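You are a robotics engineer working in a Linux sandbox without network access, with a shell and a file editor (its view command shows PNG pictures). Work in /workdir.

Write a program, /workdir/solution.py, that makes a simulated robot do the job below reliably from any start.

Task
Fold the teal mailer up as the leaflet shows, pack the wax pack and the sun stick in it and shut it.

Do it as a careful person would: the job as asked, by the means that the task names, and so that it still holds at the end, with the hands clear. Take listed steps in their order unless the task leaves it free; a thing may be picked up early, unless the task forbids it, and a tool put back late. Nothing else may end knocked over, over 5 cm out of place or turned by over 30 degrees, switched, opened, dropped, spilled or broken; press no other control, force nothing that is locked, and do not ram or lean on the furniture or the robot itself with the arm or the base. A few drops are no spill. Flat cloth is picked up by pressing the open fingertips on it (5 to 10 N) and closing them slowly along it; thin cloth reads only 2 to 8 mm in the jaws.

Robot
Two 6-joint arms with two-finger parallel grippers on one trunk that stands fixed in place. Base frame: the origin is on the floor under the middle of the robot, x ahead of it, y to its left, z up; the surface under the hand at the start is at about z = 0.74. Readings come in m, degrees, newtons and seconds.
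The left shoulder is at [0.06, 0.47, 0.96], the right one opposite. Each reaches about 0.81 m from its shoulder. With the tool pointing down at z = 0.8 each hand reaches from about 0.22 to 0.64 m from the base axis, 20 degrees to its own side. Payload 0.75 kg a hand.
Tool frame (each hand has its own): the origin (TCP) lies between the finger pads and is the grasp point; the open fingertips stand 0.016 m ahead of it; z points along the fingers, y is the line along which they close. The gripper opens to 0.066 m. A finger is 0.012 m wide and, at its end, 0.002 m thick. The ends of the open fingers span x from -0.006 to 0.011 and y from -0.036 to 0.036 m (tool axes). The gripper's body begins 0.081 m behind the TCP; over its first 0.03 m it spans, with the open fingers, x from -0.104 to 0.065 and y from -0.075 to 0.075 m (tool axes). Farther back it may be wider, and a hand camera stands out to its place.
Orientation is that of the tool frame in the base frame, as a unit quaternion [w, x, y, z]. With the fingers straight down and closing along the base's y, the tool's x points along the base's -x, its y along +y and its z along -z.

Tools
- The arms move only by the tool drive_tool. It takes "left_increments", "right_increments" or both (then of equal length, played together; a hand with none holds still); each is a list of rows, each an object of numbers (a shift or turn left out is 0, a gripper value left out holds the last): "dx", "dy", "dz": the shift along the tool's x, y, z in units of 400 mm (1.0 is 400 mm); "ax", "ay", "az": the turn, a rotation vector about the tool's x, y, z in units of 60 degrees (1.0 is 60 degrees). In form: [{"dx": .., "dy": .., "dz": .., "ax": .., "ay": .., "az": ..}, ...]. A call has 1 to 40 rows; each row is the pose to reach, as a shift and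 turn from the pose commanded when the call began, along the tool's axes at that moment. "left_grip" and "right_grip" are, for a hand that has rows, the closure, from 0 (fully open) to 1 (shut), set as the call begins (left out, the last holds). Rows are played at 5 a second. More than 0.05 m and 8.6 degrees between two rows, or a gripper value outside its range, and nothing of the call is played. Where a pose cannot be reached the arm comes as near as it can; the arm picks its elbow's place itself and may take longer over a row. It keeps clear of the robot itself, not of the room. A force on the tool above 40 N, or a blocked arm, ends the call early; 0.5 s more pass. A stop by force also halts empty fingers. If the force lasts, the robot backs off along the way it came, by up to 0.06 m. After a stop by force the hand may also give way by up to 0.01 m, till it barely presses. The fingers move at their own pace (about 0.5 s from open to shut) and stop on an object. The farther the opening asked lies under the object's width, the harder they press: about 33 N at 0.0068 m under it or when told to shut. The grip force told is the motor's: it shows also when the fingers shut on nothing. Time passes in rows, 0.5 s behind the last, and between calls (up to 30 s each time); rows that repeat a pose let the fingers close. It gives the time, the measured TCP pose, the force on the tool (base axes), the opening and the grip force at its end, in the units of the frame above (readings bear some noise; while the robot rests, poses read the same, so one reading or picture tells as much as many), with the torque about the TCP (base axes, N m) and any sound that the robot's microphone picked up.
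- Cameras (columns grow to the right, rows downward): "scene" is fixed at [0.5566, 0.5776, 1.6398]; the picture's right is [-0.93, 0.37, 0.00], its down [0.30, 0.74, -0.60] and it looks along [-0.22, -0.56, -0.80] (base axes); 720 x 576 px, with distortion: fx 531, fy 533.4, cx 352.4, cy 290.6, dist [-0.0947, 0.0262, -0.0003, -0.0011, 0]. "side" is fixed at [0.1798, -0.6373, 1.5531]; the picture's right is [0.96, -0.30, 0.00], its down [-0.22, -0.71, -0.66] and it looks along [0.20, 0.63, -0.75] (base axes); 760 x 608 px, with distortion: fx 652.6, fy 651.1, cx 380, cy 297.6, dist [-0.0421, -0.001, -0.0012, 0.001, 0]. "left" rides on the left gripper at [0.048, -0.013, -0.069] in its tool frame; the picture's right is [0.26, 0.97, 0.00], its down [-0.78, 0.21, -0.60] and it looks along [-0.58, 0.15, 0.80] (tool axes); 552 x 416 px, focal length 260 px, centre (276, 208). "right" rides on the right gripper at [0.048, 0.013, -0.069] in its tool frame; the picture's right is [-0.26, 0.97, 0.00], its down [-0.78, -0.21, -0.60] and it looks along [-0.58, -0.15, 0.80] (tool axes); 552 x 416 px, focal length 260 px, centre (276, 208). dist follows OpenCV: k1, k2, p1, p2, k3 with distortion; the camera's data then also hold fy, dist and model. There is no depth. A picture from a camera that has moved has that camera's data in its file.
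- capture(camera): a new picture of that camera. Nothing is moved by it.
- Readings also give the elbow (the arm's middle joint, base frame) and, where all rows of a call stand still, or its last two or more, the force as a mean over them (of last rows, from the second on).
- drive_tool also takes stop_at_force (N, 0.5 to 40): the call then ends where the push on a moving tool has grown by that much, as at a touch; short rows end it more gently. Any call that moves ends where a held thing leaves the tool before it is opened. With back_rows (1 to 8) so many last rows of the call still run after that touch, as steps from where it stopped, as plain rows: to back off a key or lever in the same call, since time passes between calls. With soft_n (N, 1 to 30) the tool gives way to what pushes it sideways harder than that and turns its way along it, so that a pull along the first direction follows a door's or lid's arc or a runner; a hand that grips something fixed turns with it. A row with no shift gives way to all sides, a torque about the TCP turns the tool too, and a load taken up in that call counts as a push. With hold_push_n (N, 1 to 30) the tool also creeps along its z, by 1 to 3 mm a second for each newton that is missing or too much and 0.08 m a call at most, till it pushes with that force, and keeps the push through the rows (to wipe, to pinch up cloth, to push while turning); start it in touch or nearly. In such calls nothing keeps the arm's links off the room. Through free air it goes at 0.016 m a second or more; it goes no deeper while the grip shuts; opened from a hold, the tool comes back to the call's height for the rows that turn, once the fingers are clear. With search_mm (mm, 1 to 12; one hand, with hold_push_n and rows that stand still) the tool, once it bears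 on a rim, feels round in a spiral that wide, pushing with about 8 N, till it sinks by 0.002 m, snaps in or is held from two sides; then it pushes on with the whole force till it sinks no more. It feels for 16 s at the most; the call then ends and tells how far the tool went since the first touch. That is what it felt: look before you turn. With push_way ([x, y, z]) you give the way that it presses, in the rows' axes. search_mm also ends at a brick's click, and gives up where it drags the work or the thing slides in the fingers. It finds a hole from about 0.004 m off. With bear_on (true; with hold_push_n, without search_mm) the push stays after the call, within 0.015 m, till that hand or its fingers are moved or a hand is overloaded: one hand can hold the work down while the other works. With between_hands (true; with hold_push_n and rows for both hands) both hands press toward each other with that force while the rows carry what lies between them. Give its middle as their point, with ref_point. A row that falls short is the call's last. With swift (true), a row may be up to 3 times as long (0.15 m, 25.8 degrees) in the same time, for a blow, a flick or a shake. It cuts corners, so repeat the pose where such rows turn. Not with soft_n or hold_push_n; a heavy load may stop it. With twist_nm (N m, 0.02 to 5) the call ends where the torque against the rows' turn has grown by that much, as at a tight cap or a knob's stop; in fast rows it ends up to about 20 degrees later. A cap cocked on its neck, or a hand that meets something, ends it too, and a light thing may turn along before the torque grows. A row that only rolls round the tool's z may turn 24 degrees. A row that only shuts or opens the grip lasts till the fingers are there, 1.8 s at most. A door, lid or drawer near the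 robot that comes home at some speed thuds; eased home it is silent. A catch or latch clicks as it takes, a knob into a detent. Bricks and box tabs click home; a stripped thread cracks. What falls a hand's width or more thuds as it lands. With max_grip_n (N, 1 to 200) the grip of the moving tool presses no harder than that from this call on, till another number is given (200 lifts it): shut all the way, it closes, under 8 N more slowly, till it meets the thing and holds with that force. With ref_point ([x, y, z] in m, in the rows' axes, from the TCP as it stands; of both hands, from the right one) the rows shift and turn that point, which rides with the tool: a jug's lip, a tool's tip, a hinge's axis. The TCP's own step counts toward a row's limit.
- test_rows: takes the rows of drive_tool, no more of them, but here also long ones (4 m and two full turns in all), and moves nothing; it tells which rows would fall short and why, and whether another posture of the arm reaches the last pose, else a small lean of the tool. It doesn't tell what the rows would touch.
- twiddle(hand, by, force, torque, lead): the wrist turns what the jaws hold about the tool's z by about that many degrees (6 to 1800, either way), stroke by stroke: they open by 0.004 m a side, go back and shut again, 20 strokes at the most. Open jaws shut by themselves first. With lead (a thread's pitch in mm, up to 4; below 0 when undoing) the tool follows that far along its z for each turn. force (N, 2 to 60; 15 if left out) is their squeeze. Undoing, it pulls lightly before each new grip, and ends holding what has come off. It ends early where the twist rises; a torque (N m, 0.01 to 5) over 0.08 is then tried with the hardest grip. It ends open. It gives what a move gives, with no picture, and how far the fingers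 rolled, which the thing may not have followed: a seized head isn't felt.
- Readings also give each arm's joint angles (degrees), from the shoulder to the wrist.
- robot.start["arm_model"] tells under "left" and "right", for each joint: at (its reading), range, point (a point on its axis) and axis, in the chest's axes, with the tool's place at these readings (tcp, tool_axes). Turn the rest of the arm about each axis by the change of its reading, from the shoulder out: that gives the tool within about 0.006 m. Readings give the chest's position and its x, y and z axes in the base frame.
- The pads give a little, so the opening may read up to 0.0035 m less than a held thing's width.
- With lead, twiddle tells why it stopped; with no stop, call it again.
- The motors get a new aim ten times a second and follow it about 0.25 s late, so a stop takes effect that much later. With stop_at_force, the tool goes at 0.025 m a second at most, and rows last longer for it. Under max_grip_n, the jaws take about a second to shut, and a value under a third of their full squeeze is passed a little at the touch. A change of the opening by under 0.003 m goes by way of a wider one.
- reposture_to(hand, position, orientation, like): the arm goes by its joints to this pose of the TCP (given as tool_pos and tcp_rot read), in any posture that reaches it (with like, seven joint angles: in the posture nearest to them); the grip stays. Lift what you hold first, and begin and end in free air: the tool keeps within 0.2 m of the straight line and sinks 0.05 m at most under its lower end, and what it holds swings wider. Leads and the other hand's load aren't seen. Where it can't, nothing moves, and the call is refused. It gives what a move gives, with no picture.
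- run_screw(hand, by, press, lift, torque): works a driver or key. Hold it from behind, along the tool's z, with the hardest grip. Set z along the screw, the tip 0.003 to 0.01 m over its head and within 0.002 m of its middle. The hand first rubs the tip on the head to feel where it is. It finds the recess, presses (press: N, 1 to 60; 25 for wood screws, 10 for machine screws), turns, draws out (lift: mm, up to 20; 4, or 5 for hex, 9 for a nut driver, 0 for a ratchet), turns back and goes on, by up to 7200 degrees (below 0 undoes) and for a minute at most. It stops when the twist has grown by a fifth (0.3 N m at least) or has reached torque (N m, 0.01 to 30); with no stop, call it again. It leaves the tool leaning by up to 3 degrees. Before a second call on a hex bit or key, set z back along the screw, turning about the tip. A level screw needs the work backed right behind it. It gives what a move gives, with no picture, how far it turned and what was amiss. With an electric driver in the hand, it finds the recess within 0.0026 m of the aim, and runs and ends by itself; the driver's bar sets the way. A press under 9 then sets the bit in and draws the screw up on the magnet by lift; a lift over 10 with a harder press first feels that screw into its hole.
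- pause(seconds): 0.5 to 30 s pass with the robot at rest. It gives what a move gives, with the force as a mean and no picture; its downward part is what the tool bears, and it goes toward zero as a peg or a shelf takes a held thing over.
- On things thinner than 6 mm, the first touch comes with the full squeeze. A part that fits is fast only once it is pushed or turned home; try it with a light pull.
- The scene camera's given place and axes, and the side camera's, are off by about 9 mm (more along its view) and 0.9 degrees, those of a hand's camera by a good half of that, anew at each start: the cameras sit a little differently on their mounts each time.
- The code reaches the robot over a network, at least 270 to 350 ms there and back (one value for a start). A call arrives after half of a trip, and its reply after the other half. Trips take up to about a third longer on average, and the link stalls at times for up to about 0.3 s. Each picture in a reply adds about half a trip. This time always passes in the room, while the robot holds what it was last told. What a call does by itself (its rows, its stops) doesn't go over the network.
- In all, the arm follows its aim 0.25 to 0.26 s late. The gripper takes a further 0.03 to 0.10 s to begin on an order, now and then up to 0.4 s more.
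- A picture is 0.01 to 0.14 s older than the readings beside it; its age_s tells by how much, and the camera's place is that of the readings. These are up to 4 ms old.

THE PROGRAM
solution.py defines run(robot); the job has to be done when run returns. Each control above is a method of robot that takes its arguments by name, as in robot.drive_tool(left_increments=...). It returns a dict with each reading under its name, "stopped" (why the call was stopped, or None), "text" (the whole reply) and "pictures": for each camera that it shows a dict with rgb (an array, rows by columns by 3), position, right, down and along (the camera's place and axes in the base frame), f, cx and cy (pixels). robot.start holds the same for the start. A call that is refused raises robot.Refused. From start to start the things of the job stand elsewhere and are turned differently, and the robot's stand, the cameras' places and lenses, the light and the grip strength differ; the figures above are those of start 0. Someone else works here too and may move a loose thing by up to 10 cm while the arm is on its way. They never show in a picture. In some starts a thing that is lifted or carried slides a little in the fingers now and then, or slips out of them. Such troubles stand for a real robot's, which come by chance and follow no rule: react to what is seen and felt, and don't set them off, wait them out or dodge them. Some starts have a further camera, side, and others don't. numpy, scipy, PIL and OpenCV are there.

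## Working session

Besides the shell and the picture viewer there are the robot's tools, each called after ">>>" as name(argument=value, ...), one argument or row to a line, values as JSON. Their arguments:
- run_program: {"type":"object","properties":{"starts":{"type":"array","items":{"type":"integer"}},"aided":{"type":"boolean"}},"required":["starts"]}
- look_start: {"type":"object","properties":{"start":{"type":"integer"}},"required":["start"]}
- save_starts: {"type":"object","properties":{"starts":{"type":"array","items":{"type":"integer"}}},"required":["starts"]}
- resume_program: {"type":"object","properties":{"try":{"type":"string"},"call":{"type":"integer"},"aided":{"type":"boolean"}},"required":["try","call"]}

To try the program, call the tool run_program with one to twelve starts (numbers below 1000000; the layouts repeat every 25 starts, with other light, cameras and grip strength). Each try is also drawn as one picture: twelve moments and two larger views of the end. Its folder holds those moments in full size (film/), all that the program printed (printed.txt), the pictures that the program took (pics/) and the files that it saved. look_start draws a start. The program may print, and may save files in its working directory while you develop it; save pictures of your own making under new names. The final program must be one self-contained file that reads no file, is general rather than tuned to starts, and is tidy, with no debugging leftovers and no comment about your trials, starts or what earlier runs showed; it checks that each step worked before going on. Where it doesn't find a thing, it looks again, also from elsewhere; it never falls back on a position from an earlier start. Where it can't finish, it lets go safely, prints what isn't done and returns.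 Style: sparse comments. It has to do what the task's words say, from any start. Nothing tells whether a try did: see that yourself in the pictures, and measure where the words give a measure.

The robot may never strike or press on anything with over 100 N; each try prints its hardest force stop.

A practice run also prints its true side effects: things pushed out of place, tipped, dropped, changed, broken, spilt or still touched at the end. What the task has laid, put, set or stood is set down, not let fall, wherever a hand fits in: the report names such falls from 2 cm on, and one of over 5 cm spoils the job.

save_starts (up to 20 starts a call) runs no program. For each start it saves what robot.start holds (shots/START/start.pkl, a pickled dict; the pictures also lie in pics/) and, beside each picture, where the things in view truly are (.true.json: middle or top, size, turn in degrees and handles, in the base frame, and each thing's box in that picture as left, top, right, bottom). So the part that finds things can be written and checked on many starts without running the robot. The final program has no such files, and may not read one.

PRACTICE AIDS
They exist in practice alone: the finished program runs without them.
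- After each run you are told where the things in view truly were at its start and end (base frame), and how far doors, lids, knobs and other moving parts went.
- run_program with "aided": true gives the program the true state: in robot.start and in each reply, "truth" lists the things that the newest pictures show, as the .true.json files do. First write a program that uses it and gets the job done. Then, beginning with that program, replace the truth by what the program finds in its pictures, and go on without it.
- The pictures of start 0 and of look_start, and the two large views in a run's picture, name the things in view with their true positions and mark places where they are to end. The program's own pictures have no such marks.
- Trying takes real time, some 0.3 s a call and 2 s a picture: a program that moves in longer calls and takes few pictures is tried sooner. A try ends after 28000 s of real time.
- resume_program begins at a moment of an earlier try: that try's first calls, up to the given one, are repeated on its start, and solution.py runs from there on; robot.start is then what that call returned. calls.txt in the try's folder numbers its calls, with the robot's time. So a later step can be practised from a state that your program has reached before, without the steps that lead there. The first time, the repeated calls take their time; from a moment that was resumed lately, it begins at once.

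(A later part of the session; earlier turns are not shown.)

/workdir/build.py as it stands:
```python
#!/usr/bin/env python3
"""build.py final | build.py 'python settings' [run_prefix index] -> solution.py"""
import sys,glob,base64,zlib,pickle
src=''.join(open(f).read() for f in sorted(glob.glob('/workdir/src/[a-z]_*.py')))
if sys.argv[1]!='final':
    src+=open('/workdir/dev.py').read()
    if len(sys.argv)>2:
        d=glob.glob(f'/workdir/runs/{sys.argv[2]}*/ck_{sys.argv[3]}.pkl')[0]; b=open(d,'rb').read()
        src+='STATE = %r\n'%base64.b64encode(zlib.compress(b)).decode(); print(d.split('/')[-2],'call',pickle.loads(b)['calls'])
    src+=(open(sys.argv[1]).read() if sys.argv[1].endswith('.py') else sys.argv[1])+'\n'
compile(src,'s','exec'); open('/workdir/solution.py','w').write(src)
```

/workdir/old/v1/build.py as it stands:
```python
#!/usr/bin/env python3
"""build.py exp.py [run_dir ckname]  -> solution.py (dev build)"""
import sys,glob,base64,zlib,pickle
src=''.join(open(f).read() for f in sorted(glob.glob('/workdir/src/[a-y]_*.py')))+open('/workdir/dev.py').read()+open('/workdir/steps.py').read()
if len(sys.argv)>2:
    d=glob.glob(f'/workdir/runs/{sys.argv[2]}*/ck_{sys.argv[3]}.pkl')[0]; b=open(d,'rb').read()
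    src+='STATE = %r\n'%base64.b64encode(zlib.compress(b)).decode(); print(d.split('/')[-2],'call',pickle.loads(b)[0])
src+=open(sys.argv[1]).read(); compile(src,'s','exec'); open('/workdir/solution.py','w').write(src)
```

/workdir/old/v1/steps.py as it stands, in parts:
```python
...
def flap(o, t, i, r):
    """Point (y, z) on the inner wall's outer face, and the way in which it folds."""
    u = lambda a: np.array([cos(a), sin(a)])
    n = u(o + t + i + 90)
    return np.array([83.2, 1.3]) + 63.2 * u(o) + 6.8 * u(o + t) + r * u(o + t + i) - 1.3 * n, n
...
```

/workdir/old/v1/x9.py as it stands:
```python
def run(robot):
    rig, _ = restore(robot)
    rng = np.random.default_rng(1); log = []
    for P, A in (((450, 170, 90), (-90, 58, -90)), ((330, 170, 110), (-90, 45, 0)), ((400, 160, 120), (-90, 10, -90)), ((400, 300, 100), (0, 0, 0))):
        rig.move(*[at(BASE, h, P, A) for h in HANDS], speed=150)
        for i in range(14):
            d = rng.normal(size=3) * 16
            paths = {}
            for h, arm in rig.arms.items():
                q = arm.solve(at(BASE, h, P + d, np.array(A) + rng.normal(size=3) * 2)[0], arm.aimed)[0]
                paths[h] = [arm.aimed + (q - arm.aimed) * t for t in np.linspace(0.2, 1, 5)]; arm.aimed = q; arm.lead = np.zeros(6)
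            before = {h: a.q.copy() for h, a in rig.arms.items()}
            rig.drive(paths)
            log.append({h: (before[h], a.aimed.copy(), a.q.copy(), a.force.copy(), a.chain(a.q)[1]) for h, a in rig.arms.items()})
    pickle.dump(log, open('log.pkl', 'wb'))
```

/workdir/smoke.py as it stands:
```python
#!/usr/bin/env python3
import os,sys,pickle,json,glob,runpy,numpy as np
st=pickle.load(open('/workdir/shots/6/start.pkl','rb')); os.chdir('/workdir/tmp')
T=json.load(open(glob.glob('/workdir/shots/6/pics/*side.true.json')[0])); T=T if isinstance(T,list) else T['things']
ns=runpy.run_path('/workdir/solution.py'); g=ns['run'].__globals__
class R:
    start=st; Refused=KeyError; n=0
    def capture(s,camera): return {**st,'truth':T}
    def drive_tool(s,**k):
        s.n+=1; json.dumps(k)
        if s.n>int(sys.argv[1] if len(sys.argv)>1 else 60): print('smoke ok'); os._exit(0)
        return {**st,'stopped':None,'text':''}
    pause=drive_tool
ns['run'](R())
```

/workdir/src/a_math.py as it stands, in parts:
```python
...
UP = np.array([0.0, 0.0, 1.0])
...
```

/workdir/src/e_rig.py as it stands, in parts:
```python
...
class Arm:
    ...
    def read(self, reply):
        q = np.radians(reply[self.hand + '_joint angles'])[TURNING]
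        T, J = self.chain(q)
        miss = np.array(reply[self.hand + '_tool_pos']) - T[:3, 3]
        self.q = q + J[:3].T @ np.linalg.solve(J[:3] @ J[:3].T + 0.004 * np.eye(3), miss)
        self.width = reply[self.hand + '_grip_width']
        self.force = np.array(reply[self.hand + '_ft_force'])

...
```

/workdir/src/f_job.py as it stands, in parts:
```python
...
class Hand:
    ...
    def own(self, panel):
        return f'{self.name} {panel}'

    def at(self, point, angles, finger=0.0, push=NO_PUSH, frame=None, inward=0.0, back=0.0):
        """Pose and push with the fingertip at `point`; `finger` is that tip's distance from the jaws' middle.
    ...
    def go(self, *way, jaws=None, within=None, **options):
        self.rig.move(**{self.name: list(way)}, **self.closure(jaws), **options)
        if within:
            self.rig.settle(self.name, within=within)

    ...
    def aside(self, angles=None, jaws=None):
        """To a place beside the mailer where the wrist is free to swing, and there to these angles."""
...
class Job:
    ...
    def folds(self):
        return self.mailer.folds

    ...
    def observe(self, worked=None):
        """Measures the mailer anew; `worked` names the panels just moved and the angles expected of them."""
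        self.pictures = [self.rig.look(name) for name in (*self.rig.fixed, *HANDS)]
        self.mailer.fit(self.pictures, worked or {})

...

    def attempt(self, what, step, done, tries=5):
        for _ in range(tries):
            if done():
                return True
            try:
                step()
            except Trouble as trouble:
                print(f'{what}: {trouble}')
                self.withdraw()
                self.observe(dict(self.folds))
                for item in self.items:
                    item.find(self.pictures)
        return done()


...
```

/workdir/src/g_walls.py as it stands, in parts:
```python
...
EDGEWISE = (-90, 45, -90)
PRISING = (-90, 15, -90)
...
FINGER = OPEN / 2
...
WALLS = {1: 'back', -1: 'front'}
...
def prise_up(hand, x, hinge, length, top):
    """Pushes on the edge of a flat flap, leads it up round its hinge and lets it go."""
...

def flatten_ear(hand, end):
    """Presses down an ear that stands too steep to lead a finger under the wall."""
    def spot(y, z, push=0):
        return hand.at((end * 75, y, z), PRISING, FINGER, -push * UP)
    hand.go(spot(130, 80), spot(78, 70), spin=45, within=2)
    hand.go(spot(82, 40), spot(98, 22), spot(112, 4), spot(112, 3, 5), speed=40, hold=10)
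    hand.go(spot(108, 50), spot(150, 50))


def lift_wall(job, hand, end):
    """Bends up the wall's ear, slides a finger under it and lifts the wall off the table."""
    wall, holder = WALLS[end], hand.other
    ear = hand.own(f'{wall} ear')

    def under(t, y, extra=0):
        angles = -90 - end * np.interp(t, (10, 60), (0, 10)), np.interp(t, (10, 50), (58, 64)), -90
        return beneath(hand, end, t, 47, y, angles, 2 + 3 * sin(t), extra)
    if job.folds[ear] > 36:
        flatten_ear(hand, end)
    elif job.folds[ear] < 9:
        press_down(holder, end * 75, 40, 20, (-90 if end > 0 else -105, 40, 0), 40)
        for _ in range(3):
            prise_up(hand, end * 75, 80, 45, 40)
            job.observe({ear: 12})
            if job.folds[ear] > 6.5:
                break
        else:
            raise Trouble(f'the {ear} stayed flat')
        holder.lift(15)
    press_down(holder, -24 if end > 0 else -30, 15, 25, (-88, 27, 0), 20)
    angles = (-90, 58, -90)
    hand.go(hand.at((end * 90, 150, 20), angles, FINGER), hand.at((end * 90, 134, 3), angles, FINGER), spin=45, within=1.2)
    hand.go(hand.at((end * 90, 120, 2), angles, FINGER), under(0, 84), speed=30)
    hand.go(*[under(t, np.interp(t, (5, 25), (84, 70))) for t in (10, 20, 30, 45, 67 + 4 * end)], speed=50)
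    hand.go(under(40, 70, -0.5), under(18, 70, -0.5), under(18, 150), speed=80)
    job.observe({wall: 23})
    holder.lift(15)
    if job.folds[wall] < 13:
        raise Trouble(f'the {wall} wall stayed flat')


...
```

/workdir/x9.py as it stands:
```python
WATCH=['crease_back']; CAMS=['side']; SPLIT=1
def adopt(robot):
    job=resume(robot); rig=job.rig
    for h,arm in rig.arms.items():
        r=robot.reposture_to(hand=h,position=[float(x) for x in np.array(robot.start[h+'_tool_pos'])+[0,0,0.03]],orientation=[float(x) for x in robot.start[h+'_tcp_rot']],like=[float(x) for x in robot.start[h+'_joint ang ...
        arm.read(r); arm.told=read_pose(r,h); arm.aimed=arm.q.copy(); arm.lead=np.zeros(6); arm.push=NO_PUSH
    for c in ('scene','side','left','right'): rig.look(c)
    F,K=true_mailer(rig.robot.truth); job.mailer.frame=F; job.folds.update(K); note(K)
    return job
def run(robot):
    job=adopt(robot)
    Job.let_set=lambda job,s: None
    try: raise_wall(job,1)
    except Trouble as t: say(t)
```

```bash
cd /workdir; tail -n +2 runs/084_start411/full.txt | cut -c1-200
```

```text
[84] raise_wall:1275 B=19 lbe=38 | 361 2 -6  || err 2.0 0.7 -0.2 
     [88] crease_back:1245 l tip [157.7 144.4  37.4] miss [-2.5  1.2 -0.2] f [-11.   3.   4.] w 66.1  | 361 1 -6/0
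     [90] crease_back:1245 l tip [156.9  51.5  35. ] miss [-3.3  1.3 -2.6] f [-12.   6.   4.] w 66.1  | 361 1 -6/0
     [92] crease_back:1246 l tip [149.3  45.8  65.2] miss [-2.9  1.5 -6.4] f [13. -5. -7.] w 66.1  | 361 1 -6/5
     [94] crease_back:1246 l tip [132.5  39.5 100.3] miss [-0.9  3.3 -4.2] f [12. -5. -6.] w 66.1 rt=6 lw=4 ro=5 B=26 | 361 -1 -6/11
     [96] crease_back:1246 l tip [100.7  37.8 121. ] miss [ 1.3  3.8 -3.4] f [12. -4. -6.] w 66.1 Lid=4 B=42 | 361 -1 -6/11
     [98] crease_back:1246 l tip [ 65.1  41.7 128.7] miss [ 4.1  4.7 -4.3] f [11. -3. -5.] w 66.1 B=61 | 360 -1 -6/10
     [100] crease_back:1246 l tip [ 25.8  51.4 118.7] miss [ 4.   4.2 -1. ] f [ 9. -3. -5.] w 66.1 B=83 | 360 0 -6/7
     [102] crease_back:1246 l tip [ -6.4  63.6 103. ] miss [ 2.5  2.7 -0.4] f [ 5. -3. -1.] w 66.1 rt=2 ro=1 lo=-8 B=102 | 360 1 -6/2
     [104] crease_back:1246 l tip [-23.8  67.5  94.2] miss [ 7.7 -2.4 11.1] f [ 7. -8.  6.] w 66.1 Lid=28 lo=-11 | 360 1 -6/3
     [106] crease_back:1246 l tip [-41.9  74.6  62.3] miss [3.  2.4 3.1] f [-4.  1.  7.] w 66.1 lo=-0 Lid=93 | 360 2 -6/0
     [108] crease_back:1247 l tip [-45.3  76.1  51.8] miss [4.1 2.7 5.3] f [-3.  7. 17.] w 66.0 lw=-2 lbe=35 Lid=102 | 360 1 -6/0
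     [110] crease_back:1249 l tip [-45.3  74.8  56.5] miss [0.6 2.3 0.3] f [ 6. -3. -5.] w 66.0  | 360 1 -6/0
     [112] crease_back:1249 l tip [-30.3  71.7  83.7] miss [-0.4  2.  -1.4] f [ 6. -1. -5.] w 66.1 Lid=80 | 360 1 -6/0
     [114] crease_back:1249 l tip [ -2.1  67.9 107.4] miss [-1.3  1.  -0.6] f [-1.  1. -5.] w 66.1 Lid=62 | 360 1 -6/1
     [116] crease_back:1249 l tip [ 26.5  62.6 122.8] miss [-2.3 -1.  -0.9] f [-1. -0. -5.] w 66.1 Lid=57 B=58 | 360 1 -6/0
     [118] crease_back:1249 l tip [ 63.6  60.9 131.4] miss [-1.1  1.2 -1.2] f [-7.  3.  2.] w 66.1  | 360 1 -6/0
     [120] crease_back:1249 l tip [ 85.3  59.4 126.2] miss [-2.7  1.6 -2. ] f [-9.  3.  2.] w 66.1 Lid=52 B=50 | 360 1 -6/0
     [122] crease_back:1249 l tip [ 85.2 151.4 127.1] miss [-2.8  0.7 -1. ] f [10. -3. -4.] w 66.1  | 360 1 -6/0
[130] raise_wall:1284 B=76 Lid=11 Tk=20 | 360 1 -6  || err 2.0 0.8 0.1 rw-11 lw-14 rbe-28 lbe-26
```

```bash
cd /workdir; for f in $(ls -d runs/06[0-9]_* runs/07[1-6]_*); do [ -f $f/full.txt ] && { l=$(sed -n '/^== 3/,/^== 4/p' $f/full.txt | grep -E '^\[[0-9]+\] (lift_wall|raise_wall)' | sed -E 's/^\[[0-9]+\] (l|r)[a-z_]+:[0-9]+/\1/; s/\|.*//' | tr '\n' ';' | tr -s ' '); [ -n "$l" ] && echo "${f#runs/} $l"; }; done | cut -c1-170
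```

```text
066_start101 r ;l lbe=5 ;l lbe=26 ;l B=23 ;r B=20 Tk=-5 lbe=37 ;r Tk=-1 ;r B=85 lbe=-6 rbe=-20 ;
066_start102 r ;l rbe=6 ;l rbe=25 ;l B=22 ;r B=86 lbe=-20 rbe=-15 ;
066_start104 r ;l lbe=6 ;l lbe=28 ;l B=23 ;r B=86 lbe=-3 rbe=-13 ;
066_start105 r ;l lbe=7 ;l lbe=26 ;l B=21 Tk=5 ;r ;r B=86 lbe=-7 rbe=-16 ;
066_start107 r ;l lbe=6 ;l B=21 lbe=12 ;r B=83 Lid=8 lbe=-18 rbe=-18 ;
066_start108 r ;l ;r ;l lbe=4 ;l lbe=9 ;l B=22 Tk=5 lbe=12 ;r B=84 Tk=1 lbe=-12 rbe=-13 ;
066_start110 r ;l rbe=6 ;l rbe=22 ;l B=20 lw=3 ;r B=84 lbe=-10 rbe=-3 ;
066_start111 r ;l lbe=7 ;l B=22 lbe=12 ;r B=85 lbe=-12 rbe=-13 ;
066_start113 r ;l lbe=6 ;l lbe=24 ;l B=22 ;r B=84 Lid=6 lbe=-10 rbe=-17 ;
066_start114 r ;l ;l lbe=7 ;l B=20 lbe=12 ri=12 ;r B=87 lbe=-19 ri=-0 rbe=-19 ;
066_start115 r ;l lbe=6 ;l lbe=21 ;l B=20 ;r ;l B=27 ;r B=83 Lid=8 lbe=-13 rbe=-18 ;
066_start116 r ;l rbe=5 ;l rbe=26 ;l B=22 li=3 ;r B=86 Lid=4 lbe=-20 rbe=-14 ;
071_start108 r ;r ;l lbe=4 ;l lbe=8 ;l B=23 lbe=12 ;r B=84 Lid=8 lbe=-20 rbe=-20 ;
071_start117 r ;l lbe=6 ;l lbe=27 ;l B=22 Tk=4 ri=-5 ;r B=87 Tk=0 lbe=-8 ri=-0 rbe=-17 ;
071_start206 r ;l F=-17 B=0 Lid=0 Tk=84 lfe=11 rfe=9 ;l lfe=6 lbe=6 rfe=17 ;l Tk=78 lbe=29 ;l F=0 Lid=-20 Tk=104 lfe=0 lbe=77 ri=12 rfe=0 rw=17 ;r F=-7 ;l F=0 B=13 Lid=-1
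071_start209 r ;l ;l ;l rbe=4 ;r ;l ;l rbe=8 ;l rbe=17 ;l B=22 ;r B=84 Lid=9 lbe=-20 rbe=-18 ;
071_start224 r ;l lfe=-4 ;l ;l ;r ;l lfe=-5 ;l ;l rbe=6 ;r ;l lfe=-4 rbe=23 ;l B=20 Tk=-5 lfe=0 ;r B=85 Tk=0 lbe=-16 rbe=-10 ;
074_start206 r ;l ;l lbe=29 ;l B=21 ;r B=17 lbe=36 ;r ;r B=86 lbe=-5 rbe=-18 ;
074_start219 r ;l lbe=4 ;l lbe=32 rfe=4 ;l B=23 ri=5 rfe=0 ;r ;r B=86 lbe=-4 rbe=-14 ;
074_start301 r ;l lbe=7 ;l lbe=26 ;l B=22 ri=5 ;r B=85 lbe=-15 ri=0 rbe=-21 ;
074_start302 r ;l rbe=7 ;l rbe=30 ;l B=23 ;r B=86 lbe=-17 rbe=-6 ;
074_start304 r ;l lbe=9 ;l B=24 ;r B=85 Lid=3 lbe=-13 rbe=-14 ;
074_start311 r ;l lbe=5 ;l lbe=28 ;l B=21 ;r B=86 lbe=-11 rbe=-19 ;
074_start312 r ;l lfe=3 rbe=7 ;l rbe=26 ;l B=20 Tk=-5 ;r B=85 Tk=0 lbe=-19 rbe=-12 ;
074_start317 r ;l lbe=9 ;l B=23 ;r B=86 lbe=-13 rbe=-14 ;
076_start406 r ;l lbe=3 ;l lbe=32 ;l ri=9 ;r B=86 lbe=-4 rbe=-15 ;
076_start408 r ;r ;l ;l lbe=14 ;l ;r B=84 Lid=6 lbe=-14 rbe=-16 ;
076_start411 r ;l lbe=8 ;l lbe=32 ;l ;r lbe=38 ;r ;r ;
```

```bash
cd /workdir; python3 - <<'EOF'
p='src/g_walls.py'; s=open(p).read()
old=s[s.index("def flatten_ear"):s.index("def lift_wall")]
new='''def flatten_ear(job, hand, end):
    """Presses the ear down if it stands so steep that it would jam against the side flap."""
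    ear = hand.own(f'{WALLS[end]} ear')

    def spot(y, z, push=0):
        return hand.at((end * 75, y, z), PRISING, FINGER, -push * UP)
    if job.folds[ear] > 34 and job.folds[WALLS[end]] < 30:
        hand.go(spot(130, 90), spot(78, 80), spin=45, within=2)
        hand.go(spot(82, 45), spot(98, 24), spot(112, 5), spot(112, 3, 5), speed=40, hold=10)
        hand.go(spot(108, 50), spot(150, 50))
        hand.aside(EDGEWISE)
        job.observe({ear: 16})


'''
s=s.replace(old,new)
s=s.replace("""    if job.folds[ear] > 36:
        flatten_ear(hand, end)
    elif job.folds[ear] < 9:
""","""    if job.folds[ear] < 9:
""")
s=s.replace("""        for _ in range(3):
            prise_up(hand, end * 75, 80, 45, 40)
""","""        for again in range(3):
            prise_up(hand, end * 75, 80, 45, 33 if again and job.folds[ear] > 3 else 40)
""")
s=s.replace("""    if job.folds[wall] < 13:
        lift_wall(job, hand, end)
""","""    flatten_ear(job, hand, end)
    if job.folds[wall] < 13:
        lift_wall(job, hand, end)
        flatten_ear(job, hand, end)
""")
open(p,'w').write(s)
p='src/f_job.py'; s=open(p).read()
s=s.replace("tries=5)","tries=7)")
open(p,'w').write(s)
EOF
sed -i "s/WATCH=\['crease_back'\]/WATCH=['crease_back','flatten_ear']/; s/SPLIT=1/SPLIT=2/" x9.py; ./build.py x9.py 076_start411 3
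```

```text
076_start411 call 73
```

>>> resume_program(
  try="076_start411",
  call=156,
  aided=true,
)

```text
start 411: the program ran to its end; ended at 430 s after 75 calls; force stops 0; side effects: none; picture: runs/085_start411/film.png
truly, at the start (base frame, m): teal mailer middle [0.347, -0.004, 0.741], turned -131.0 degrees; wax pack middle [0.392, 0.255, 0.75], turned 17.0 degrees; teal mailer inside top [0.35, -0.007, 0.743], turned -131.0 degrees; sun stick middle [0.348, -0.324, 0.749], turned -96.0 degrees; teal mailer left front ear middle [0.354, 0.124, 0.741], turned to -0.0 degrees (shut 90.0, open 0.0); teal mailer front wall middle [0.286, 0.048, 0.741], turned to 0.0 degrees (shut 90.0, open 0.0); teal mailer left outer wall middle [0.422, 0.083, 0.741], turned to -0.0 degrees (shut 90.0, open 0.0); teal mailer left wall top middle [0.445, 0.109, 0.741], turned to -0.0 degrees (shut 90.0, open 0.0); teal mailer left inner wall middle [0.467, 0.135, 0.741], turned to -0.0 degrees (shut 90.0, open 0.0); teal mailer right outer wall middle [0.272, -0.091, 0.741], turned to -0.0 degrees (shut 90.0, open 0.0); teal mailer right wall top middle [0.249, -0.118, 0.741], turned to -0.0 degrees (shut 90.0, open 0.0); teal mailer right inner wall middle [0.227, -0.143, 0.741], turned to -0.0 degrees (shut 90.0, open 0.0); teal mailer right back ear middle [0.341, -0.132, 0.741], turned to 0.0 degrees (shut 90.0, open 0.0); teal mailer right front ear middle [0.221, -0.029, 0.741], turned to -0.0 degrees (shut 90.0, open 0.0); teal mailer left back ear middle [0.473, 0.021, 0.741], turned to 0.0 degrees (shut 90.0, open 0.0); teal mailer back wall middle [0.408, -0.057, 0.741], turned to -0.0 degrees (shut 90.0, open 0.0)
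truly, at the end (base frame, m): teal mailer middle [0.362, 0.011, 0.742], turned -95.0 degrees; wax pack middle [0.436, 0.433, 0.75], turned 50.0 degrees; teal mailer inside top [0.366, 0.011, 0.743], turned -95.0 degrees; sun stick middle [0.435, -0.436, 0.749], turned -51.0 degrees; teal mailer left inner wall middle [0.379, 0.194, 0.743], turned to 1.0 degrees (shut 90.0, open 0.0); teal mailer right inner wall middle [0.344, -0.172, 0.742], turned to 0.5 degrees (shut 90.0, open 0.0); teal mailer right lid wing middle [0.427, -0.091, 0.848], turned to 0.1 degrees (shut 90.0, open 0.0); teal mailer left wall top middle [0.376, 0.16, 0.742], turned to 0.9 degrees (shut 90.0, open 0.0); teal mailer right wall top middle [0.347, -0.138, 0.742], turned to 0.1 degrees (shut 90.0, open 0.0); teal mailer left lid wing middle [0.445, 0.098, 0.848], turned to 1.4 degrees (shut 90.0, open 0.0); teal mailer right back ear middle [0.409, -0.095, 0.77], turned to -1.3 degrees (shut 90.0, open 0.0); teal mailer left outer wall middle [0.372, 0.125, 0.741], turned to 0.0 degrees (shut 90.0, open 0.0); teal mailer right outer wall middle [0.351, -0.104, 0.742], turned to -0.1 degrees (shut 90.0, open 0.0); teal mailer left back ear middle [0.427, 0.106, 0.771], turned to 0.8 degrees (shut 90.0, open 0.0); teal mailer left front ear middle [0.292, 0.119, 0.742], turned to 0.0 degrees (shut 90.0, open 0.0); teal mailer right front ear middle [0.273, -0.082, 0.742], turned to 1.3 degrees (shut 90.0, open 0.0)
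truly, parts that move: teal mailer left front ear turns from 90 (shut) to 0 (open) degrees: -0 at the start, -0 to -0 on the way, 0 at the end; teal mailer front wall turns from 90 (shut) to 0 (open) degrees: 0 at the start, 0 to 0.7 on the way, 0.6 at the end; teal mailer left outer wall turns from 90 (shut) to 0 (open) degrees: -0 at the start, -3.9 to 0.4 on the way, 0 at the end; teal mailer left wall top turns from 90 (shut) to 0 (open) degrees: -0 at the start, -0 to 1.3 on the way, 0.9 at the end; teal mailer left inner wall turns from 90 (shut) to 0 (open) degrees: -0 at the start, -0 to 1 on the way, 1 at the end; teal mailer right outer wall turns from 90 (shut) to 0 (open) degrees: -0 at the start, -0.1 to 3.9 on the way, -0.1 at the end; teal mailer right wall top turns from 90 (shut) to 0 (open) degrees: -0 at the start, -0 to 5.4 on the way, 0.1 at the end; teal mailer right inner wall turns from 90 (shut) to 0 (open) degrees: -0 at the start, -0 to 0.5 on the way, 0.5 at the end
```

```bash
cd /workdir; tail -n +2 runs/085_start411/full.txt | cut -c1-200
```

```text
[84] raise_wall:1278 B=19 lbe=38 | 361 2 -6  || err 1.9 0.5 -0.2 
     [89] flatten_ear:1204 l tip [73.2 47.5 86.7] miss [-1.8  1.3 -1.8] f [13. -9. -2.] w 66.1  | 361 2 -6/0
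     [91] flatten_ear:1205 l tip [74.7 70.7 30.1] miss [-0.3  4.6 -2.4] f [ 4. -3.  2.] w 66.1 lbe=34 | 364 2 -6/18
     [93] flatten_ear:1205 l tip [73.7 85.7  9.6] miss [-1.3  5.5 -2. ] f [-5.  1.  7.] w 65.1 lbe=-0 | 366 9 -6/18
     [95] flatten_ear:1206 l tip [ 73.9 122.2  56.2] miss [-1.1  4.1 -2.4] f [11. -8. -4.] w 65.6 lbe=14 | 366 9 -6/18
[101] flatten_ear:1208 B=1 | 366 9 -6  || err -0.6 0.7 0.1 lfe+13 rfe+14 F+45
[115] lift_wall:1235 B=26 lbe=24 | 361 11 -5  || err 2.5 0.4 -0.2 
     [120] crease_back:1248 l tip [154.   49.6  49.1] miss [-4.1  0.2 -2.7] f [-11.   6.   4.] w 65.6  | 361 11 -5/0
     [122] crease_back:1249 l tip [122.5  37.4 107.9] miss [-1.   4.  -4.5] f [12. -3. -6.] w 65.6 rt=4 lw=4 ro=4 B=35 | 361 10 -5/9
     [124] crease_back:1249 l tip [ 57.3  40.3 129.8] miss [ 4.7  2.6 -3.4] f [11. -4. -5.] w 65.6 Lid=5 B=68 | 361 10 -5/8
     [126] crease_back:1249 l tip [-10.5  63.8 102.4] miss [1.2 1.5 0.9] f [ 5. -3.  3.] w 65.6 rt=0 lw=1 lo=-4 B=104 | 361 11 -5/1
     [128] crease_back:1249 l tip [-42.8  74.8  61.1] miss [2.1 2.5 1.9] f [-6.  3.  7.] w 65.6 ro=-0 lbe=-1 lo=0 | 361 11 -5/0
     [130] crease_back:1250 l tip [-49.3  76.   51.4] miss [0.1 2.5 4.9] f [-4.  6. 15.] w 65.6 rbe=-9 lbe=-9 Lid=15 | 361 11 -5/0
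     [132] crease_back:1252 l tip [-29.9  71.2  84. ] miss [ 0.1  1.5 -1. ] f [ 6. -2. -5.] w 65.6 rbe=-1 Lid=4 lbe=1 | 361 11 -5/1
     [134] crease_back:1252 l tip [ 26.3  64.6 120. ] miss [-2.5  1.  -3.6] f [-2.  1. -4.] w 65.6 B=84 | 361 11 -5/0
     [136] crease_back:1252 l tip [ 86.6  58.6 126.2] miss [-1.4  0.8 -2. ] f [-9.  3.  2.] w 65.6 B=75 | 361 11 -5/0
     [138] crease_back:1252 l tip [ 88.5 152.4 127.6] miss [ 0.5  1.6 -0.6] f [ 9. -2. -4.] w 65.6  | 361 11 -5/0
[146] raise_wall:1289  | 362 11 -5  || err 2.0 0.5 -0.3 
```

```bash
cd /workdir; ./build.py final && cp solution.py old/final_c.py && timeout 500 python3 -u smoke.py 3 2>&1 | tail -8; python3 -m pyflakes solution.py 2>/dev/null | head
```

```text
smoke ok
```

>>> run_program(
  starts=[500,501,502,503,504,505,506,507,508,509,510,511],
)

```text
start 500: the program ran to its end; ended at 1420 s after 647 calls; force stops 0; side effects: none; picture: runs/086_start500/film.png
truly, at the start (base frame, m): teal mailer middle [0.407, 0.059, 0.741], turned -134.0 degrees; wax pack middle [0.388, 0.375, 0.75], turned 141.0 degrees; teal mailer inside top [0.41, 0.056, 0.743], turned -134.0 degrees; sun stick middle [0.346, -0.319, 0.749], turned -11.0 degrees; teal mailer right lid wing middle [0.457, -0.119, 0.741], turned to 0.0 degrees (shut 90.0, open 0.0); teal mailer right back ear middle [0.395, -0.069, 0.741], turned to 0.0 degrees (shut 90.0, open 0.0); teal mailer left front ear middle [0.42, 0.187, 0.741], turned to -0.0 degrees (shut 90.0, open 0.0); teal mailer front wall middle [0.349, 0.114, 0.741], turned to 0.0 degrees (shut 90.0, open 0.0); teal mailer right wall top middle [0.304, -0.049, 0.741], turned to -0.0 degrees (shut 90.0, open 0.0); teal mailer right inner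 wall middle [0.281, -0.074, 0.741], turned to -0.0 degrees (shut 90.0, open 0.0); teal mailer right outer wall middle [0.328, -0.024, 0.741], turned to -0.0 degrees (shut 90.0, open 0.0); teal mailer left outer wall middle [0.487, 0.142, 0.741], turned to -0.0 degrees (shut 90.0, open 0.0); teal mailer lid middle [0.523, -0.051, 0.741], turned to -0.0 degrees (shut 90.0, open 0.0); teal mailer back wall middle [0.466, 0.004, 0.741], turned to -0.0 degrees (shut 90.0, open 0.0); teal mailer left wall top middle [0.511, 0.168, 0.741], turned to -0.0 degrees (shut 90.0, open 0.0); teal mailer left inner wall middle [0.534, 0.192, 0.741], turned to -0.0 degrees (shut 90.0, open 0.0)
truly, at the end (base frame, m): teal mailer middle [0.419, -0.004, 0.741], turned -95.0 degrees; teal mailer left wall top middle [0.425, 0.076, 0.804], turned to 94.2 degrees (shut 90.0, open 0.0); teal mailer right wall top middle [0.412, -0.084, 0.804], turned to 92.1 degrees (shut 90.0, open 0.0); teal mailer left outer wall middle [0.426, 0.079, 0.773], turned to 89.6 degrees (shut 90.0, open 0.0); teal mailer left inner wall middle [0.425, 0.072, 0.773], turned to 85.1 degrees (shut 90.0, open 0.0); teal mailer left lid wing middle [0.426, 0.066, 0.779], turned to 92.5 degrees (shut 90.0, open 0.0); teal mailer right outer wall middle [0.412, -0.087, 0.773], turned to 89.6 degrees (shut 90.0, open 0.0); teal mailer right front ear middle [0.383, -0.082, 0.773], turned to 89.4 degrees (shut 90.0, open 0.0); teal mailer right inner wall middle [0.412, -0.08, 0.774], turned to 87.2 degrees (shut 90.0, open 0.0); teal mailer right lid wing middle [0.414, -0.075, 0.779], turned to 93.8 degrees (shut 90.0, open 0.0); teal mailer lid middle [0.419, -0.004, 0.802], turned to 91.5 degrees (shut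 90.0, open 0.0); teal mailer front wall middle [0.368, 0.0, 0.773], turned to 87.1 degrees (shut 90.0, open 0.0); teal mailer tuck flap middle [0.372, 0.0, 0.772], turned to 88.1 degrees (shut 90.0, open 0.0); teal mailer back wall middle [0.467, -0.008, 0.773], turned to 91.2 degrees (shut 90.0, open 0.0); leaflet middle [0.715, 0.169, 0.873], turned -74.0 degrees
truly, parts that move: teal mailer right lid wing turns from 90 (shut) to 0 (open) degrees: 0 at the start, -0.1 to 172 on the way, 93.8 at the end; teal mailer right back ear turns from 90 (shut) to 0 (open) degrees: 0 at the start, -30.5 to 172 on the way, 89.4 at the end; teal mailer left front ear turns from 90 (shut) to 0 (open) degrees: -0 at the start, -14.2 to 161.2 on the way, 89.4 at the end; teal mailer front wall turns from 90 (shut) to 0 (open) degrees: 0 at the start, 0 to 142.4 on the way, 87.1 at the end; teal mailer right wall top turns from 90 (shut) to 0 (open) degrees: -0 at the start, -0 to 99.2 on the way, 92.1 at the end; teal mailer right inner wall turns from 90 (shut) to 0 (open) degrees: -0 at the start, -0 to 108.9 on the way, 87.2 at the end; teal mailer right outer wall turns from 90 (shut) to 0 (open) degrees: -0 at the start, -0.5 to 90.6 on the way, 89.6 at the end; teal mailer left outer wall turns from 90 (shut) to 0 (open) degrees: -0 at the start, -2.4 to 90.5 on the way, 89.6 at the end
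The mailer is folded, packed and shut.

start 501: the program ran to its end; ended at 1840 s after 695 calls; force stops 0; side effects: none; picture: runs/086_start501/film.png
truly, at the start (base frame, m): teal mailer middle [0.37, -0.109, 0.741], turned 17.0 degrees; wax pack middle [0.444, 0.335, 0.75], turned -148.0 degrees; teal mailer inside top [0.368, -0.105, 0.743], turned 17.0 degrees; sun stick middle [0.438, -0.315, 0.749], turned 163.0 degrees; teal mailer tuck flap middle [0.3, 0.115, 0.741], turned to -0.0 degrees (shut 90.0, open 0.0); teal mailer lid middle [0.322, 0.043, 0.741], turned to -0.0 degrees (shut 90.0, open 0.0); teal mailer right lid wing middle [0.413, 0.071, 0.741], turned to 0.0 degrees (shut 90.0, open 0.0); teal mailer left lid wing middle [0.232, 0.015, 0.741], turned to 0.0 degrees (shut 90.0, open 0.0); teal mailer back wall middle [0.346, -0.032, 0.741], turned to -0.0 degrees (shut 90.0, open 0.0); teal mailer right back ear middle [0.443, -0.003, 0.741], turned to 0.0 degrees (shut 90.0, open 0.0); teal mailer left front ear middle [0.296, -0.214, 0.741], turned to -0.0 degrees (shut 90.0, open 0.0); teal mailer front wall middle [0.393, -0.185, 0.741], turned to 0.0 degrees (shut 90.0, open 0.0); teal mailer left back ear middle [0.249, -0.064, 0.741], turned to 0.0 degrees (shut 90.0, open 0.0); teal mailer left outer wall middle [0.26, -0.143, 0.741], turned to -0.0 degrees (shut 90.0, open 0.0); teal mailer left wall top middle [0.226, -0.154, 0.741], turned to -0.0 degrees (shut 90.0, open 0.0); teal mailer left inner wall middle [0.194, -0.164, 0.741], turned to -0.0 degrees (shut 90.0, open 0.0)
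truly, at the end (base frame, m): teal mailer middle [0.398, -0.008, 0.741], turned -87.0 degrees; teal mailer left wall top middle [0.394, 0.072, 0.804], turned to 91.1 degrees (shut 90.0, open 0.0); teal mailer right wall top middle [0.402, -0.088, 0.804], turned to 94.5 degrees (shut 90.0, open 0.0); teal mailer left outer wall middle [0.394, 0.075, 0.773], turned to 89.6 degrees (shut 90.0, open 0.0); teal mailer right front ear middle [0.372, -0.09, 0.773], turned to 89.4 degrees (shut 90.0, open 0.0); teal mailer right outer wall middle [0.402, -0.092, 0.773], turned to 89.6 degrees (shut 90.0, open 0.0); teal mailer left front ear middle [0.364, 0.07, 0.773], turned to 89.4 degrees (shut 90.0, open 0.0); teal mailer left inner wall middle [0.394, 0.068, 0.774], turned to 88.2 degrees (shut 90.0, open 0.0); teal mailer left lid wing middle [0.396, 0.062, 0.779], turned to 94.5 degrees (shut 90.0, open 0.0); teal mailer right inner wall middle [0.402, -0.085, 0.773], turned to 84.8 degrees (shut 90.0, open 0.0); teal mailer right lid wing middle [0.403, -0.079, 0.779], turned to 92.2 degrees (shut 90.0, open 0.0); teal mailer lid middle [0.398, -0.008, 0.802], turned to 91.5 degrees (shut 90.0, open 0.0); teal mailer tuck flap middle [0.351, -0.011, 0.772], turned to 88.0 degrees (shut 90.0, open 0.0); teal mailer front wall middle [0.347, -0.011, 0.773], turned to 86.2 degrees (shut 90.0, open 0.0); teal mailer back wall middle [0.446, -0.006, 0.773], turned to 91.2 degrees (shut 90.0, open 0.0); leaflet middle [0.75, -0.094, 0.873], turned -100.0 degrees
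truly, parts that move: teal mailer tuck flap turns from 90 (shut) to 0 (open) degrees: -0 at the start, -0 to 117.9 on the way, 88 at the end; teal mailer lid turns from 90 (shut) to 0 (open) degrees: -0 at the start, -5.1 to 91.6 on the way, 91.5 at the end; teal mailer right lid wing turns from 90 (shut) to 0 (open) degrees: 0 at the start, -1.4 to 172 on the way, 92.2 at the end; teal mailer left lid wing turns from 90 (shut) to 0 (open) degrees: 0 at the start, 0 to 172 on the way, 94.5 at the end; teal mailer back wall turns from 90 (shut) to 0 (open) degrees: -0 at the start, -0.1 to 91.2 on the way, 91.2 at the end; teal mailer right back ear turns from 90 (shut) to 0 (open) degrees: 0 at the start, -29.6 to 172 on the way, 89.4 at the end; teal mailer left front ear turns from 90 (shut) to 0 (open) degrees: -0 at the start, -18.1 to 157.1 on the way, 89.4 at the end; teal mailer front wall turns from 90 (shut) to 0 (open) degrees: 0 at the start, 0 to 144.4 on the way, 86.2 at the end
The mailer is folded, packed and shut.

start 502: the program ran to its end; ended at 1492 s after 688 calls; force stops 0; side effects: none; picture: runs/086_start502/film.png
truly, at the start (base frame, m): teal mailer middle [0.382, -0.053, 0.741], turned -50.0 degrees; wax pack middle [0.499, 0.312, 0.75], turned 104.0 degrees; teal mailer inside top [0.385, -0.051, 0.743], turned -50.0 degrees; sun stick middle [0.438, -0.3, 0.749], turned 175.0 degrees; teal mailer right front ear middle [0.387, -0.182, 0.741], turned to -0.0 degrees (shut 90.0, open 0.0); teal mailer right outer wall middle [0.456, -0.141, 0.741], turned to -0.0 degrees (shut 90.0, open 0.0); teal mailer front wall middle [0.321, -0.105, 0.741], turned to 0.0 degrees (shut 90.0, open 0.0); teal mailer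 right wall top middle [0.479, -0.167, 0.741], turned to -0.0 degrees (shut 90.0, open 0.0); teal mailer left back ear middle [0.377, 0.075, 0.741], turned to 0.0 degrees (shut 90.0, open 0.0); teal mailer right inner wall middle [0.501, -0.193, 0.741], turned to -0.0 degrees (shut 90.0, open 0.0); teal mailer left wall top middle [0.285, 0.061, 0.741], turned to -0.0 degrees (shut 90.0, open 0.0); teal mailer left inner wall middle [0.263, 0.087, 0.741], turned to -0.0 degrees (shut 90.0, open 0.0); teal mailer left outer wall middle [0.308, 0.035, 0.741], turned to -0.0 degrees (shut 90.0, open 0.0); teal mailer left lid wing middle [0.442, 0.122, 0.741], turned to 0.0 degrees (shut 90.0, open 0.0); teal mailer right back ear middle [0.508, -0.079, 0.741], turned to 0.0 degrees (shut 90.0, open 0.0); teal mailer back wall middle [0.444, -0.001, 0.741], turned to -0.0 degrees (shut 90.0, open 0.0)
truly, at the end (base frame, m): teal mailer middle [0.409, -0.014, 0.741], turned -84.0 degrees; teal mailer left wall top middle [0.401, 0.066, 0.805], turned to 88.8 degrees (shut 90.0, open 0.0); teal mailer right wall top middle [0.416, -0.094, 0.804], turned to 94.5 degrees (shut 90.0, open 0.0); teal mailer left outer wall middle [0.401, 0.069, 0.773], turned to 89.6 degrees (shut 90.0, open 0.0); teal mailer right front ear middle [0.386, -0.096, 0.773], turned to 89.4 degrees (shut 90.0, open 0.0); teal mailer left inner wall middle [0.401, 0.062, 0.774], turned to 90.6 degrees (shut 90.0, open 0.0); teal mailer left lid wing middle [0.404, 0.057, 0.779], turned to 92.2 degrees (shut 90.0, open 0.0); teal mailer right outer wall middle [0.417, -0.097, 0.773], turned to 89.6 degrees (shut 90.0, open 0.0); teal mailer right inner wall middle [0.416, -0.09, 0.773], turned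 to 84.8 degrees (shut 90.0, open 0.0); teal mailer right lid wing middle [0.417, -0.083, 0.779], turned to 96.1 degrees (shut 90.0, open 0.0); teal mailer lid middle [0.409, -0.014, 0.802], turned to 91.5 degrees (shut 90.0, open 0.0); teal mailer front wall middle [0.357, -0.019, 0.773], turned to 85.0 degrees (shut 90.0, open 0.0); teal mailer tuck flap middle [0.362, -0.018, 0.772], turned to 88.0 degrees (shut 90.0, open 0.0); teal mailer back wall middle [0.457, -0.009, 0.773], turned to 91.2 degrees (shut 90.0, open 0.0); leaflet middle [0.73, 0.114, 0.873], turned -85.0 degrees
truly, parts that move: teal mailer right front ear turns from 90 (shut) to 0 (open) degrees: -0 at the start, -15.5 to 164.9 on the way, 89.4 at the end; teal mailer right outer wall turns from 90 (shut) to 0 (open) degrees: -0 at the start, -0.2 to 90.6 on the way, 89.6 at the end; teal mailer front wall turns from 90 (shut) to 0 (open) degrees: 0 at the start, 0 to 143.8 on the way, 85 at the end; teal mailer right wall top turns from 90 (shut) to 0 (open) degrees: -0 at the start, -0.1 to 98.9 on the way, 94.5 at the end; teal mailer left back ear turns from 90 (shut) to 0 (open) degrees: 0 at the start, -27.8 to 169.5 on the way, 89.4 at the end; teal mailer right inner wall turns from 90 (shut) to 0 (open) degrees: -0 at the start, -0 to 109.2 on the way, 84.8 at the end; teal mailer left wall top turns from 90 (shut) to 0 (open) degrees: -0 at the start, -0.2 to 99.2 on the way, 88.8 at the end; teal mailer left inner wall turns from 90 (shut) to 0 (open) degrees: -0 at the start, -0 to 109.2 on the way, 90.6 at the end
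The mailer is folded, packed and shut.

start 503: the program ran to its end; ended at 1772 s after 760 calls; force stops 0; side effects: none; picture: runs/086_start503/film.png
truly, at the start (base frame, m): teal mailer middle [0.505, -0.101, 0.741], turned 95.0 degrees; wax pack middle [0.518, 0.278, 0.75], turned 167.0 degrees; teal mailer inside top [0.501, -0.101, 0.743], turned 95.0 degrees; sun stick middle [0.471, -0.398, 0.749], turned 143.0 degrees; teal mailer right lid wing middle [0.338, -0.021, 0.741], turned to 0.0 degrees (shut 90.0, open 0.0); teal mailer right back ear middle [0.417, -0.007, 0.741], turned to 0.0 degrees (shut 90.0, open 0.0); teal mailer right inner wall middle [0.488, 0.082, 0.741], turned to -0.0 degrees (shut 90.0, open 0.0); teal mailer right wall top middle [0.491, 0.048, 0.741], turned to -0.0 degrees (shut 90.0, open 0.0); teal mailer right outer wall middle [0.495, 0.014, 0.741], turned to -0.0 degrees (shut 90.0, open 0.0); teal mailer lid middle [0.346, -0.116, 0.741], turned to -0.0 degrees (shut 90.0, open 0.0); teal mailer back wall middle [0.425, -0.108, 0.741], turned to -0.0 degrees (shut 90.0, open 0.0); teal mailer tuck flap middle [0.272, -0.123, 0.741], turned to -0.0 degrees (shut 90.0, open 0.0); teal mailer left lid wing middle [0.356, -0.21, 0.741], turned to 0.0 degrees (shut 90.0, open 0.0); teal mailer right front ear middle [0.574, 0.007, 0.741], turned to -0.0 degrees (shut 90.0, open 0.0); teal mailer left back ear middle [0.436, -0.209, 0.741], turned to 0.0 degrees (shut 90.0, open 0.0); teal mailer left outer wall middle [0.516, -0.215, 0.741], turned to -0.0 degrees (shut 90.0, open 0.0)
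truly, at the end (base frame, m): teal mailer middle [0.404, 0.01, 0.741], turned -89.0 degrees; teal mailer left wall top middle [0.403, 0.09, 0.804], turned to 93.4 degrees (shut 90.0, open 0.0); teal mailer right wall top middle [0.406, -0.07, 0.804], turned to 92.9 degrees (shut 90.0, open 0.0); teal mailer left outer wall middle [0.403, 0.093, 0.773], turned to 89.6 degrees (shut 90.0, open 0.0); teal mailer left inner wall middle [0.403, 0.086, 0.773], turned to 86.0 degrees (shut 90.0, open 0.0); teal mailer left lid wing middle [0.405, 0.08, 0.779], turned to 94.2 degrees (shut 90.0, open 0.0); teal mailer right outer wall middle [0.406, -0.074, 0.773], turned to 89.6 degrees (shut 90.0, open 0.0); teal mailer right inner wall middle [0.406, -0.067, 0.774], turned to 86.4 degrees (shut 90.0, open 0.0); teal mailer right lid wing middle [0.408, -0.062, 0.779], turned to 91.1 degrees (shut 90.0, open 0.0); teal mailer lid middle [0.405, 0.01, 0.802], turned to 91.5 degrees (shut 90.0, open 0.0); teal mailer tuck flap middle [0.358, 0.009, 0.772], turned to 88.0 degrees (shut 90.0, open 0.0); teal mailer front wall middle [0.354, 0.009, 0.773], turned to 86.8 degrees (shut 90.0, open 0.0); teal mailer back wall middle [0.453, 0.011, 0.773], turned to 91.2 degrees (shut 90.0, open 0.0)
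truly, parts that move: teal mailer right lid wing turns from 90 (shut) to 0 (open) degrees: 0 at the start, -0.2 to 172 on the way, 91.1 at the end; teal mailer right back ear turns from 90 (shut) to 0 (open) degrees: 0 at the start, -28 to 169.3 on the way, 90.1 at the end; teal mailer right inner wall turns from 90 (shut) to 0 (open) degrees: -0 at the start, -0 to 109.1 on the way, 86.4 at the end; teal mailer right wall top turns from 90 (shut) to 0 (open) degrees: -0 at the start, -0.2 to 99.3 on the way, 92.9 at the end; teal mailer right outer wall turns from 90 (shut) to 0 (open) degrees: -0 at the start, -0.2 to 90.7 on the way, 89.6 at the end; teal mailer lid turns from 90 (shut) to 0 (open) degrees: -0 at the start, -4.4 to 91.6 on the way, 91.5 at the end; teal mailer back wall turns from 90 (shut) to 0 (open) degrees: -0 at the start, -0.1 to 91.2 on the way, 91.2 at the end; teal mailer tuck flap turns from 90 (shut) to 0 (open) degrees: -0 at the start, -0.1 to 117.9 on the way, 88 at the end
making room for the wax pack: the wax pack is no longer there
folding the left side: the side flap stayed down
The mailer is folded, packed and shut.

start 504: the program ran to its end; ended at 1461 s after 642 calls; force stops 0; side effects: none; picture: runs/086_start504/film.png
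truly, at the start (base frame, m): teal mailer middle [0.412, -0.113, 0.741], turned 40.0 degrees; wax pack middle [0.335, 0.235, 0.75], turned -107.0 degrees; teal mailer inside top [0.409, -0.11, 0.743], turned 40.0 degrees; sun stick middle [0.385, -0.329, 0.749], turned 43.0 degrees; teal mailer right lid wing middle [0.382, 0.07, 0.741], turned to 0.0 degrees (shut 90.0, open 0.0); teal mailer lid middle [0.309, 0.009, 0.741], turned to -0.0 degrees (shut 90.0, open 0.0); teal mailer tuck flap middle [0.261, 0.067, 0.741], turned to -0.0 degrees (shut 90.0, open 0.0); teal mailer right back ear middle [0.438, 0.012, 0.741], turned to 0.0 degrees (shut 90.0, open 0.0); teal mailer back wall middle [0.36, -0.051, 0.741], turned to -0.0 degrees (shut 90.0, open 0.0); teal mailer left lid wing middle [0.237, -0.052, 0.741], turned to 0.0 degrees (shut 90.0, open 0.0); teal mailer left front ear middle [0.385, -0.239, 0.741], turned to -0.0 degrees (shut 90.0, open 0.0); teal mailer right outer wall middle [0.5, -0.039, 0.741], turned to -0.0 degrees (shut 90.0, open 0.0); teal mailer left back ear middle [0.283, -0.118, 0.741], turned to 0.0 degrees (shut 90.0, open 0.0); teal mailer right wall top middle [0.526, -0.017, 0.741], turned to -0.0 degrees (shut 90.0, open 0.0); teal mailer front wall middle [0.463, -0.175, 0.741], turned to 0.0 degrees (shut 90.0, open 0.0); teal mailer left outer wall middle [0.323, -0.187, 0.741], turned to -0.0 degrees (shut 90.0, open 0.0)
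truly, at the end (base frame, m): teal mailer middle [0.408, -0.008, 0.741], turned -87.0 degrees; teal mailer left wall top middle [0.404, 0.072, 0.804], turned to 90.5 degrees (shut 90.0, open 0.0); teal mailer right wall top middle [0.411, -0.088, 0.804], turned to 94.5 degrees (shut 90.0, open 0.0); teal mailer left outer wall middle [0.404, 0.075, 0.773], turned to 89.6 degrees (shut 90.0, open 0.0); teal mailer left inner wall middle [0.404, 0.068, 0.774], turned to 88.8 degrees (shut 90.0, open 0.0); teal mailer right outer wall middle [0.412, -0.092, 0.773], turned to 89.6 degrees (shut 90.0, open 0.0); teal mailer left lid wing middle [0.407, 0.063, 0.779], turned to 90.9 degrees (shut 90.0, open 0.0); teal mailer right inner wall middle [0.411, -0.085, 0.773], turned to 84.8 degrees (shut 90.0, open 0.0); teal mailer right lid wing middle [0.414, -0.076, 0.78], turned to 100.1 degrees (shut 90.0, open 0.0); teal mailer lid middle [0.409, -0.008, 0.802], turned to 92.3 degrees (shut 90.0, open 0.0); teal mailer tuck flap middle [0.362, -0.01, 0.772], turned to 87.1 degrees (shut 90.0, open 0.0); teal mailer front wall middle [0.357, -0.011, 0.773], turned to 86.8 degrees (shut 90.0, open 0.0); teal mailer back wall middle [0.456, -0.006, 0.773], turned to 90.4 degrees (shut 90.0, open 0.0); leaflet middle [0.775, -0.066, 0.873], turned -95.0 degrees
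truly, parts that move: teal mailer right lid wing turns from 90 (shut) to 0 (open) degrees: 0 at the start, -1.1 to 172 on the way, 100.1 at the end; teal mailer lid turns from 90 (shut) to 0 (open) degrees: -0 at the start, -5.3 to 92.4 on the way, 92.3 at the end; teal mailer tuck flap turns from 90 (shut) to 0 (open) degrees: -0 at the start, -0.4 to 117.6 on the way, 87.1 at the end; teal mailer right back ear turns from 90 (shut) to 0 (open) degrees: 0 at the start, -27.8 to 172 on the way, 89.6 at the end; teal mailer back wall turns from 90 (shut) to 0 (open) degrees: -0 at the start, -0.1 to 90.4 on the way, 90.4 at the end; teal mailer left lid wing turns from 90 (shut) to 0 (open) degrees: 0 at the start, -0.1 to 172 on the way, 90.9 at the end; teal mailer left front ear turns from 90 (shut) to 0 (open) degrees: -0 at the start, -17.8 to 156.1 on the way, 89.4 at the end; teal mailer right outer wall turns from 90 (shut) to 0 (open) degrees: -0 at the start, -0.2 to 90.7 on the way, 89.6 at the end
The mailer is folded, packed and shut.

start 505: the program ran to its end; ended at 1541 s after 673 calls; force stops 0; side effects: none; picture: runs/086_start505/film.png
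truly, at the start (base frame, m): teal mailer middle [0.37, -0.068, 0.741], turned -3.0 degrees; wax pack middle [0.306, 0.371, 0.75], turned 125.0 degrees; teal mailer inside top [0.37, -0.064, 0.743], turned -3.0 degrees; sun stick middle [0.277, -0.331, 0.749], turned 130.0 degrees; teal mailer tuck flap middle [0.382, 0.166, 0.741], turned to -0.0 degrees (shut 90.0, open 0.0); teal mailer lid middle [0.378, 0.091, 0.741], turned to -0.0 degrees (shut 90.0, open 0.0); teal mailer right lid wing middle [0.473, 0.086, 0.741], turned to 0.0 degrees (shut 90.0, open 0.0); teal mailer left lid wing middle [0.283, 0.096, 0.741], turned to 0.0 degrees (shut 90.0, open 0.0); teal mailer back wall middle [0.374, 0.013, 0.741], turned to -0.0 degrees (shut 90.0, open 0.0); teal mailer right back ear middle [0.475, 0.006, 0.741], turned to 0.0 degrees (shut 90.0, open 0.0); teal mailer left back ear middle [0.273, 0.016, 0.741], turned to 0.0 degrees (shut 90.0, open 0.0); teal mailer front wall middle [0.366, -0.148, 0.741], turned to 0.0 degrees (shut 90.0, open 0.0); teal mailer left front ear middle [0.265, -0.142, 0.741], turned to -0.0 degrees (shut 90.0, open 0.0); teal mailer right front ear middle [0.467, -0.152, 0.741], turned to -0.0 degrees (shut 90.0, open 0.0); teal mailer right outer wall middle [0.485, -0.074, 0.741], turned to -0.0 degrees (shut 90.0, open 0.0); teal mailer left outer wall middle [0.255, -0.062, 0.741], turned to -0.0 degrees (shut 90.0, open 0.0)
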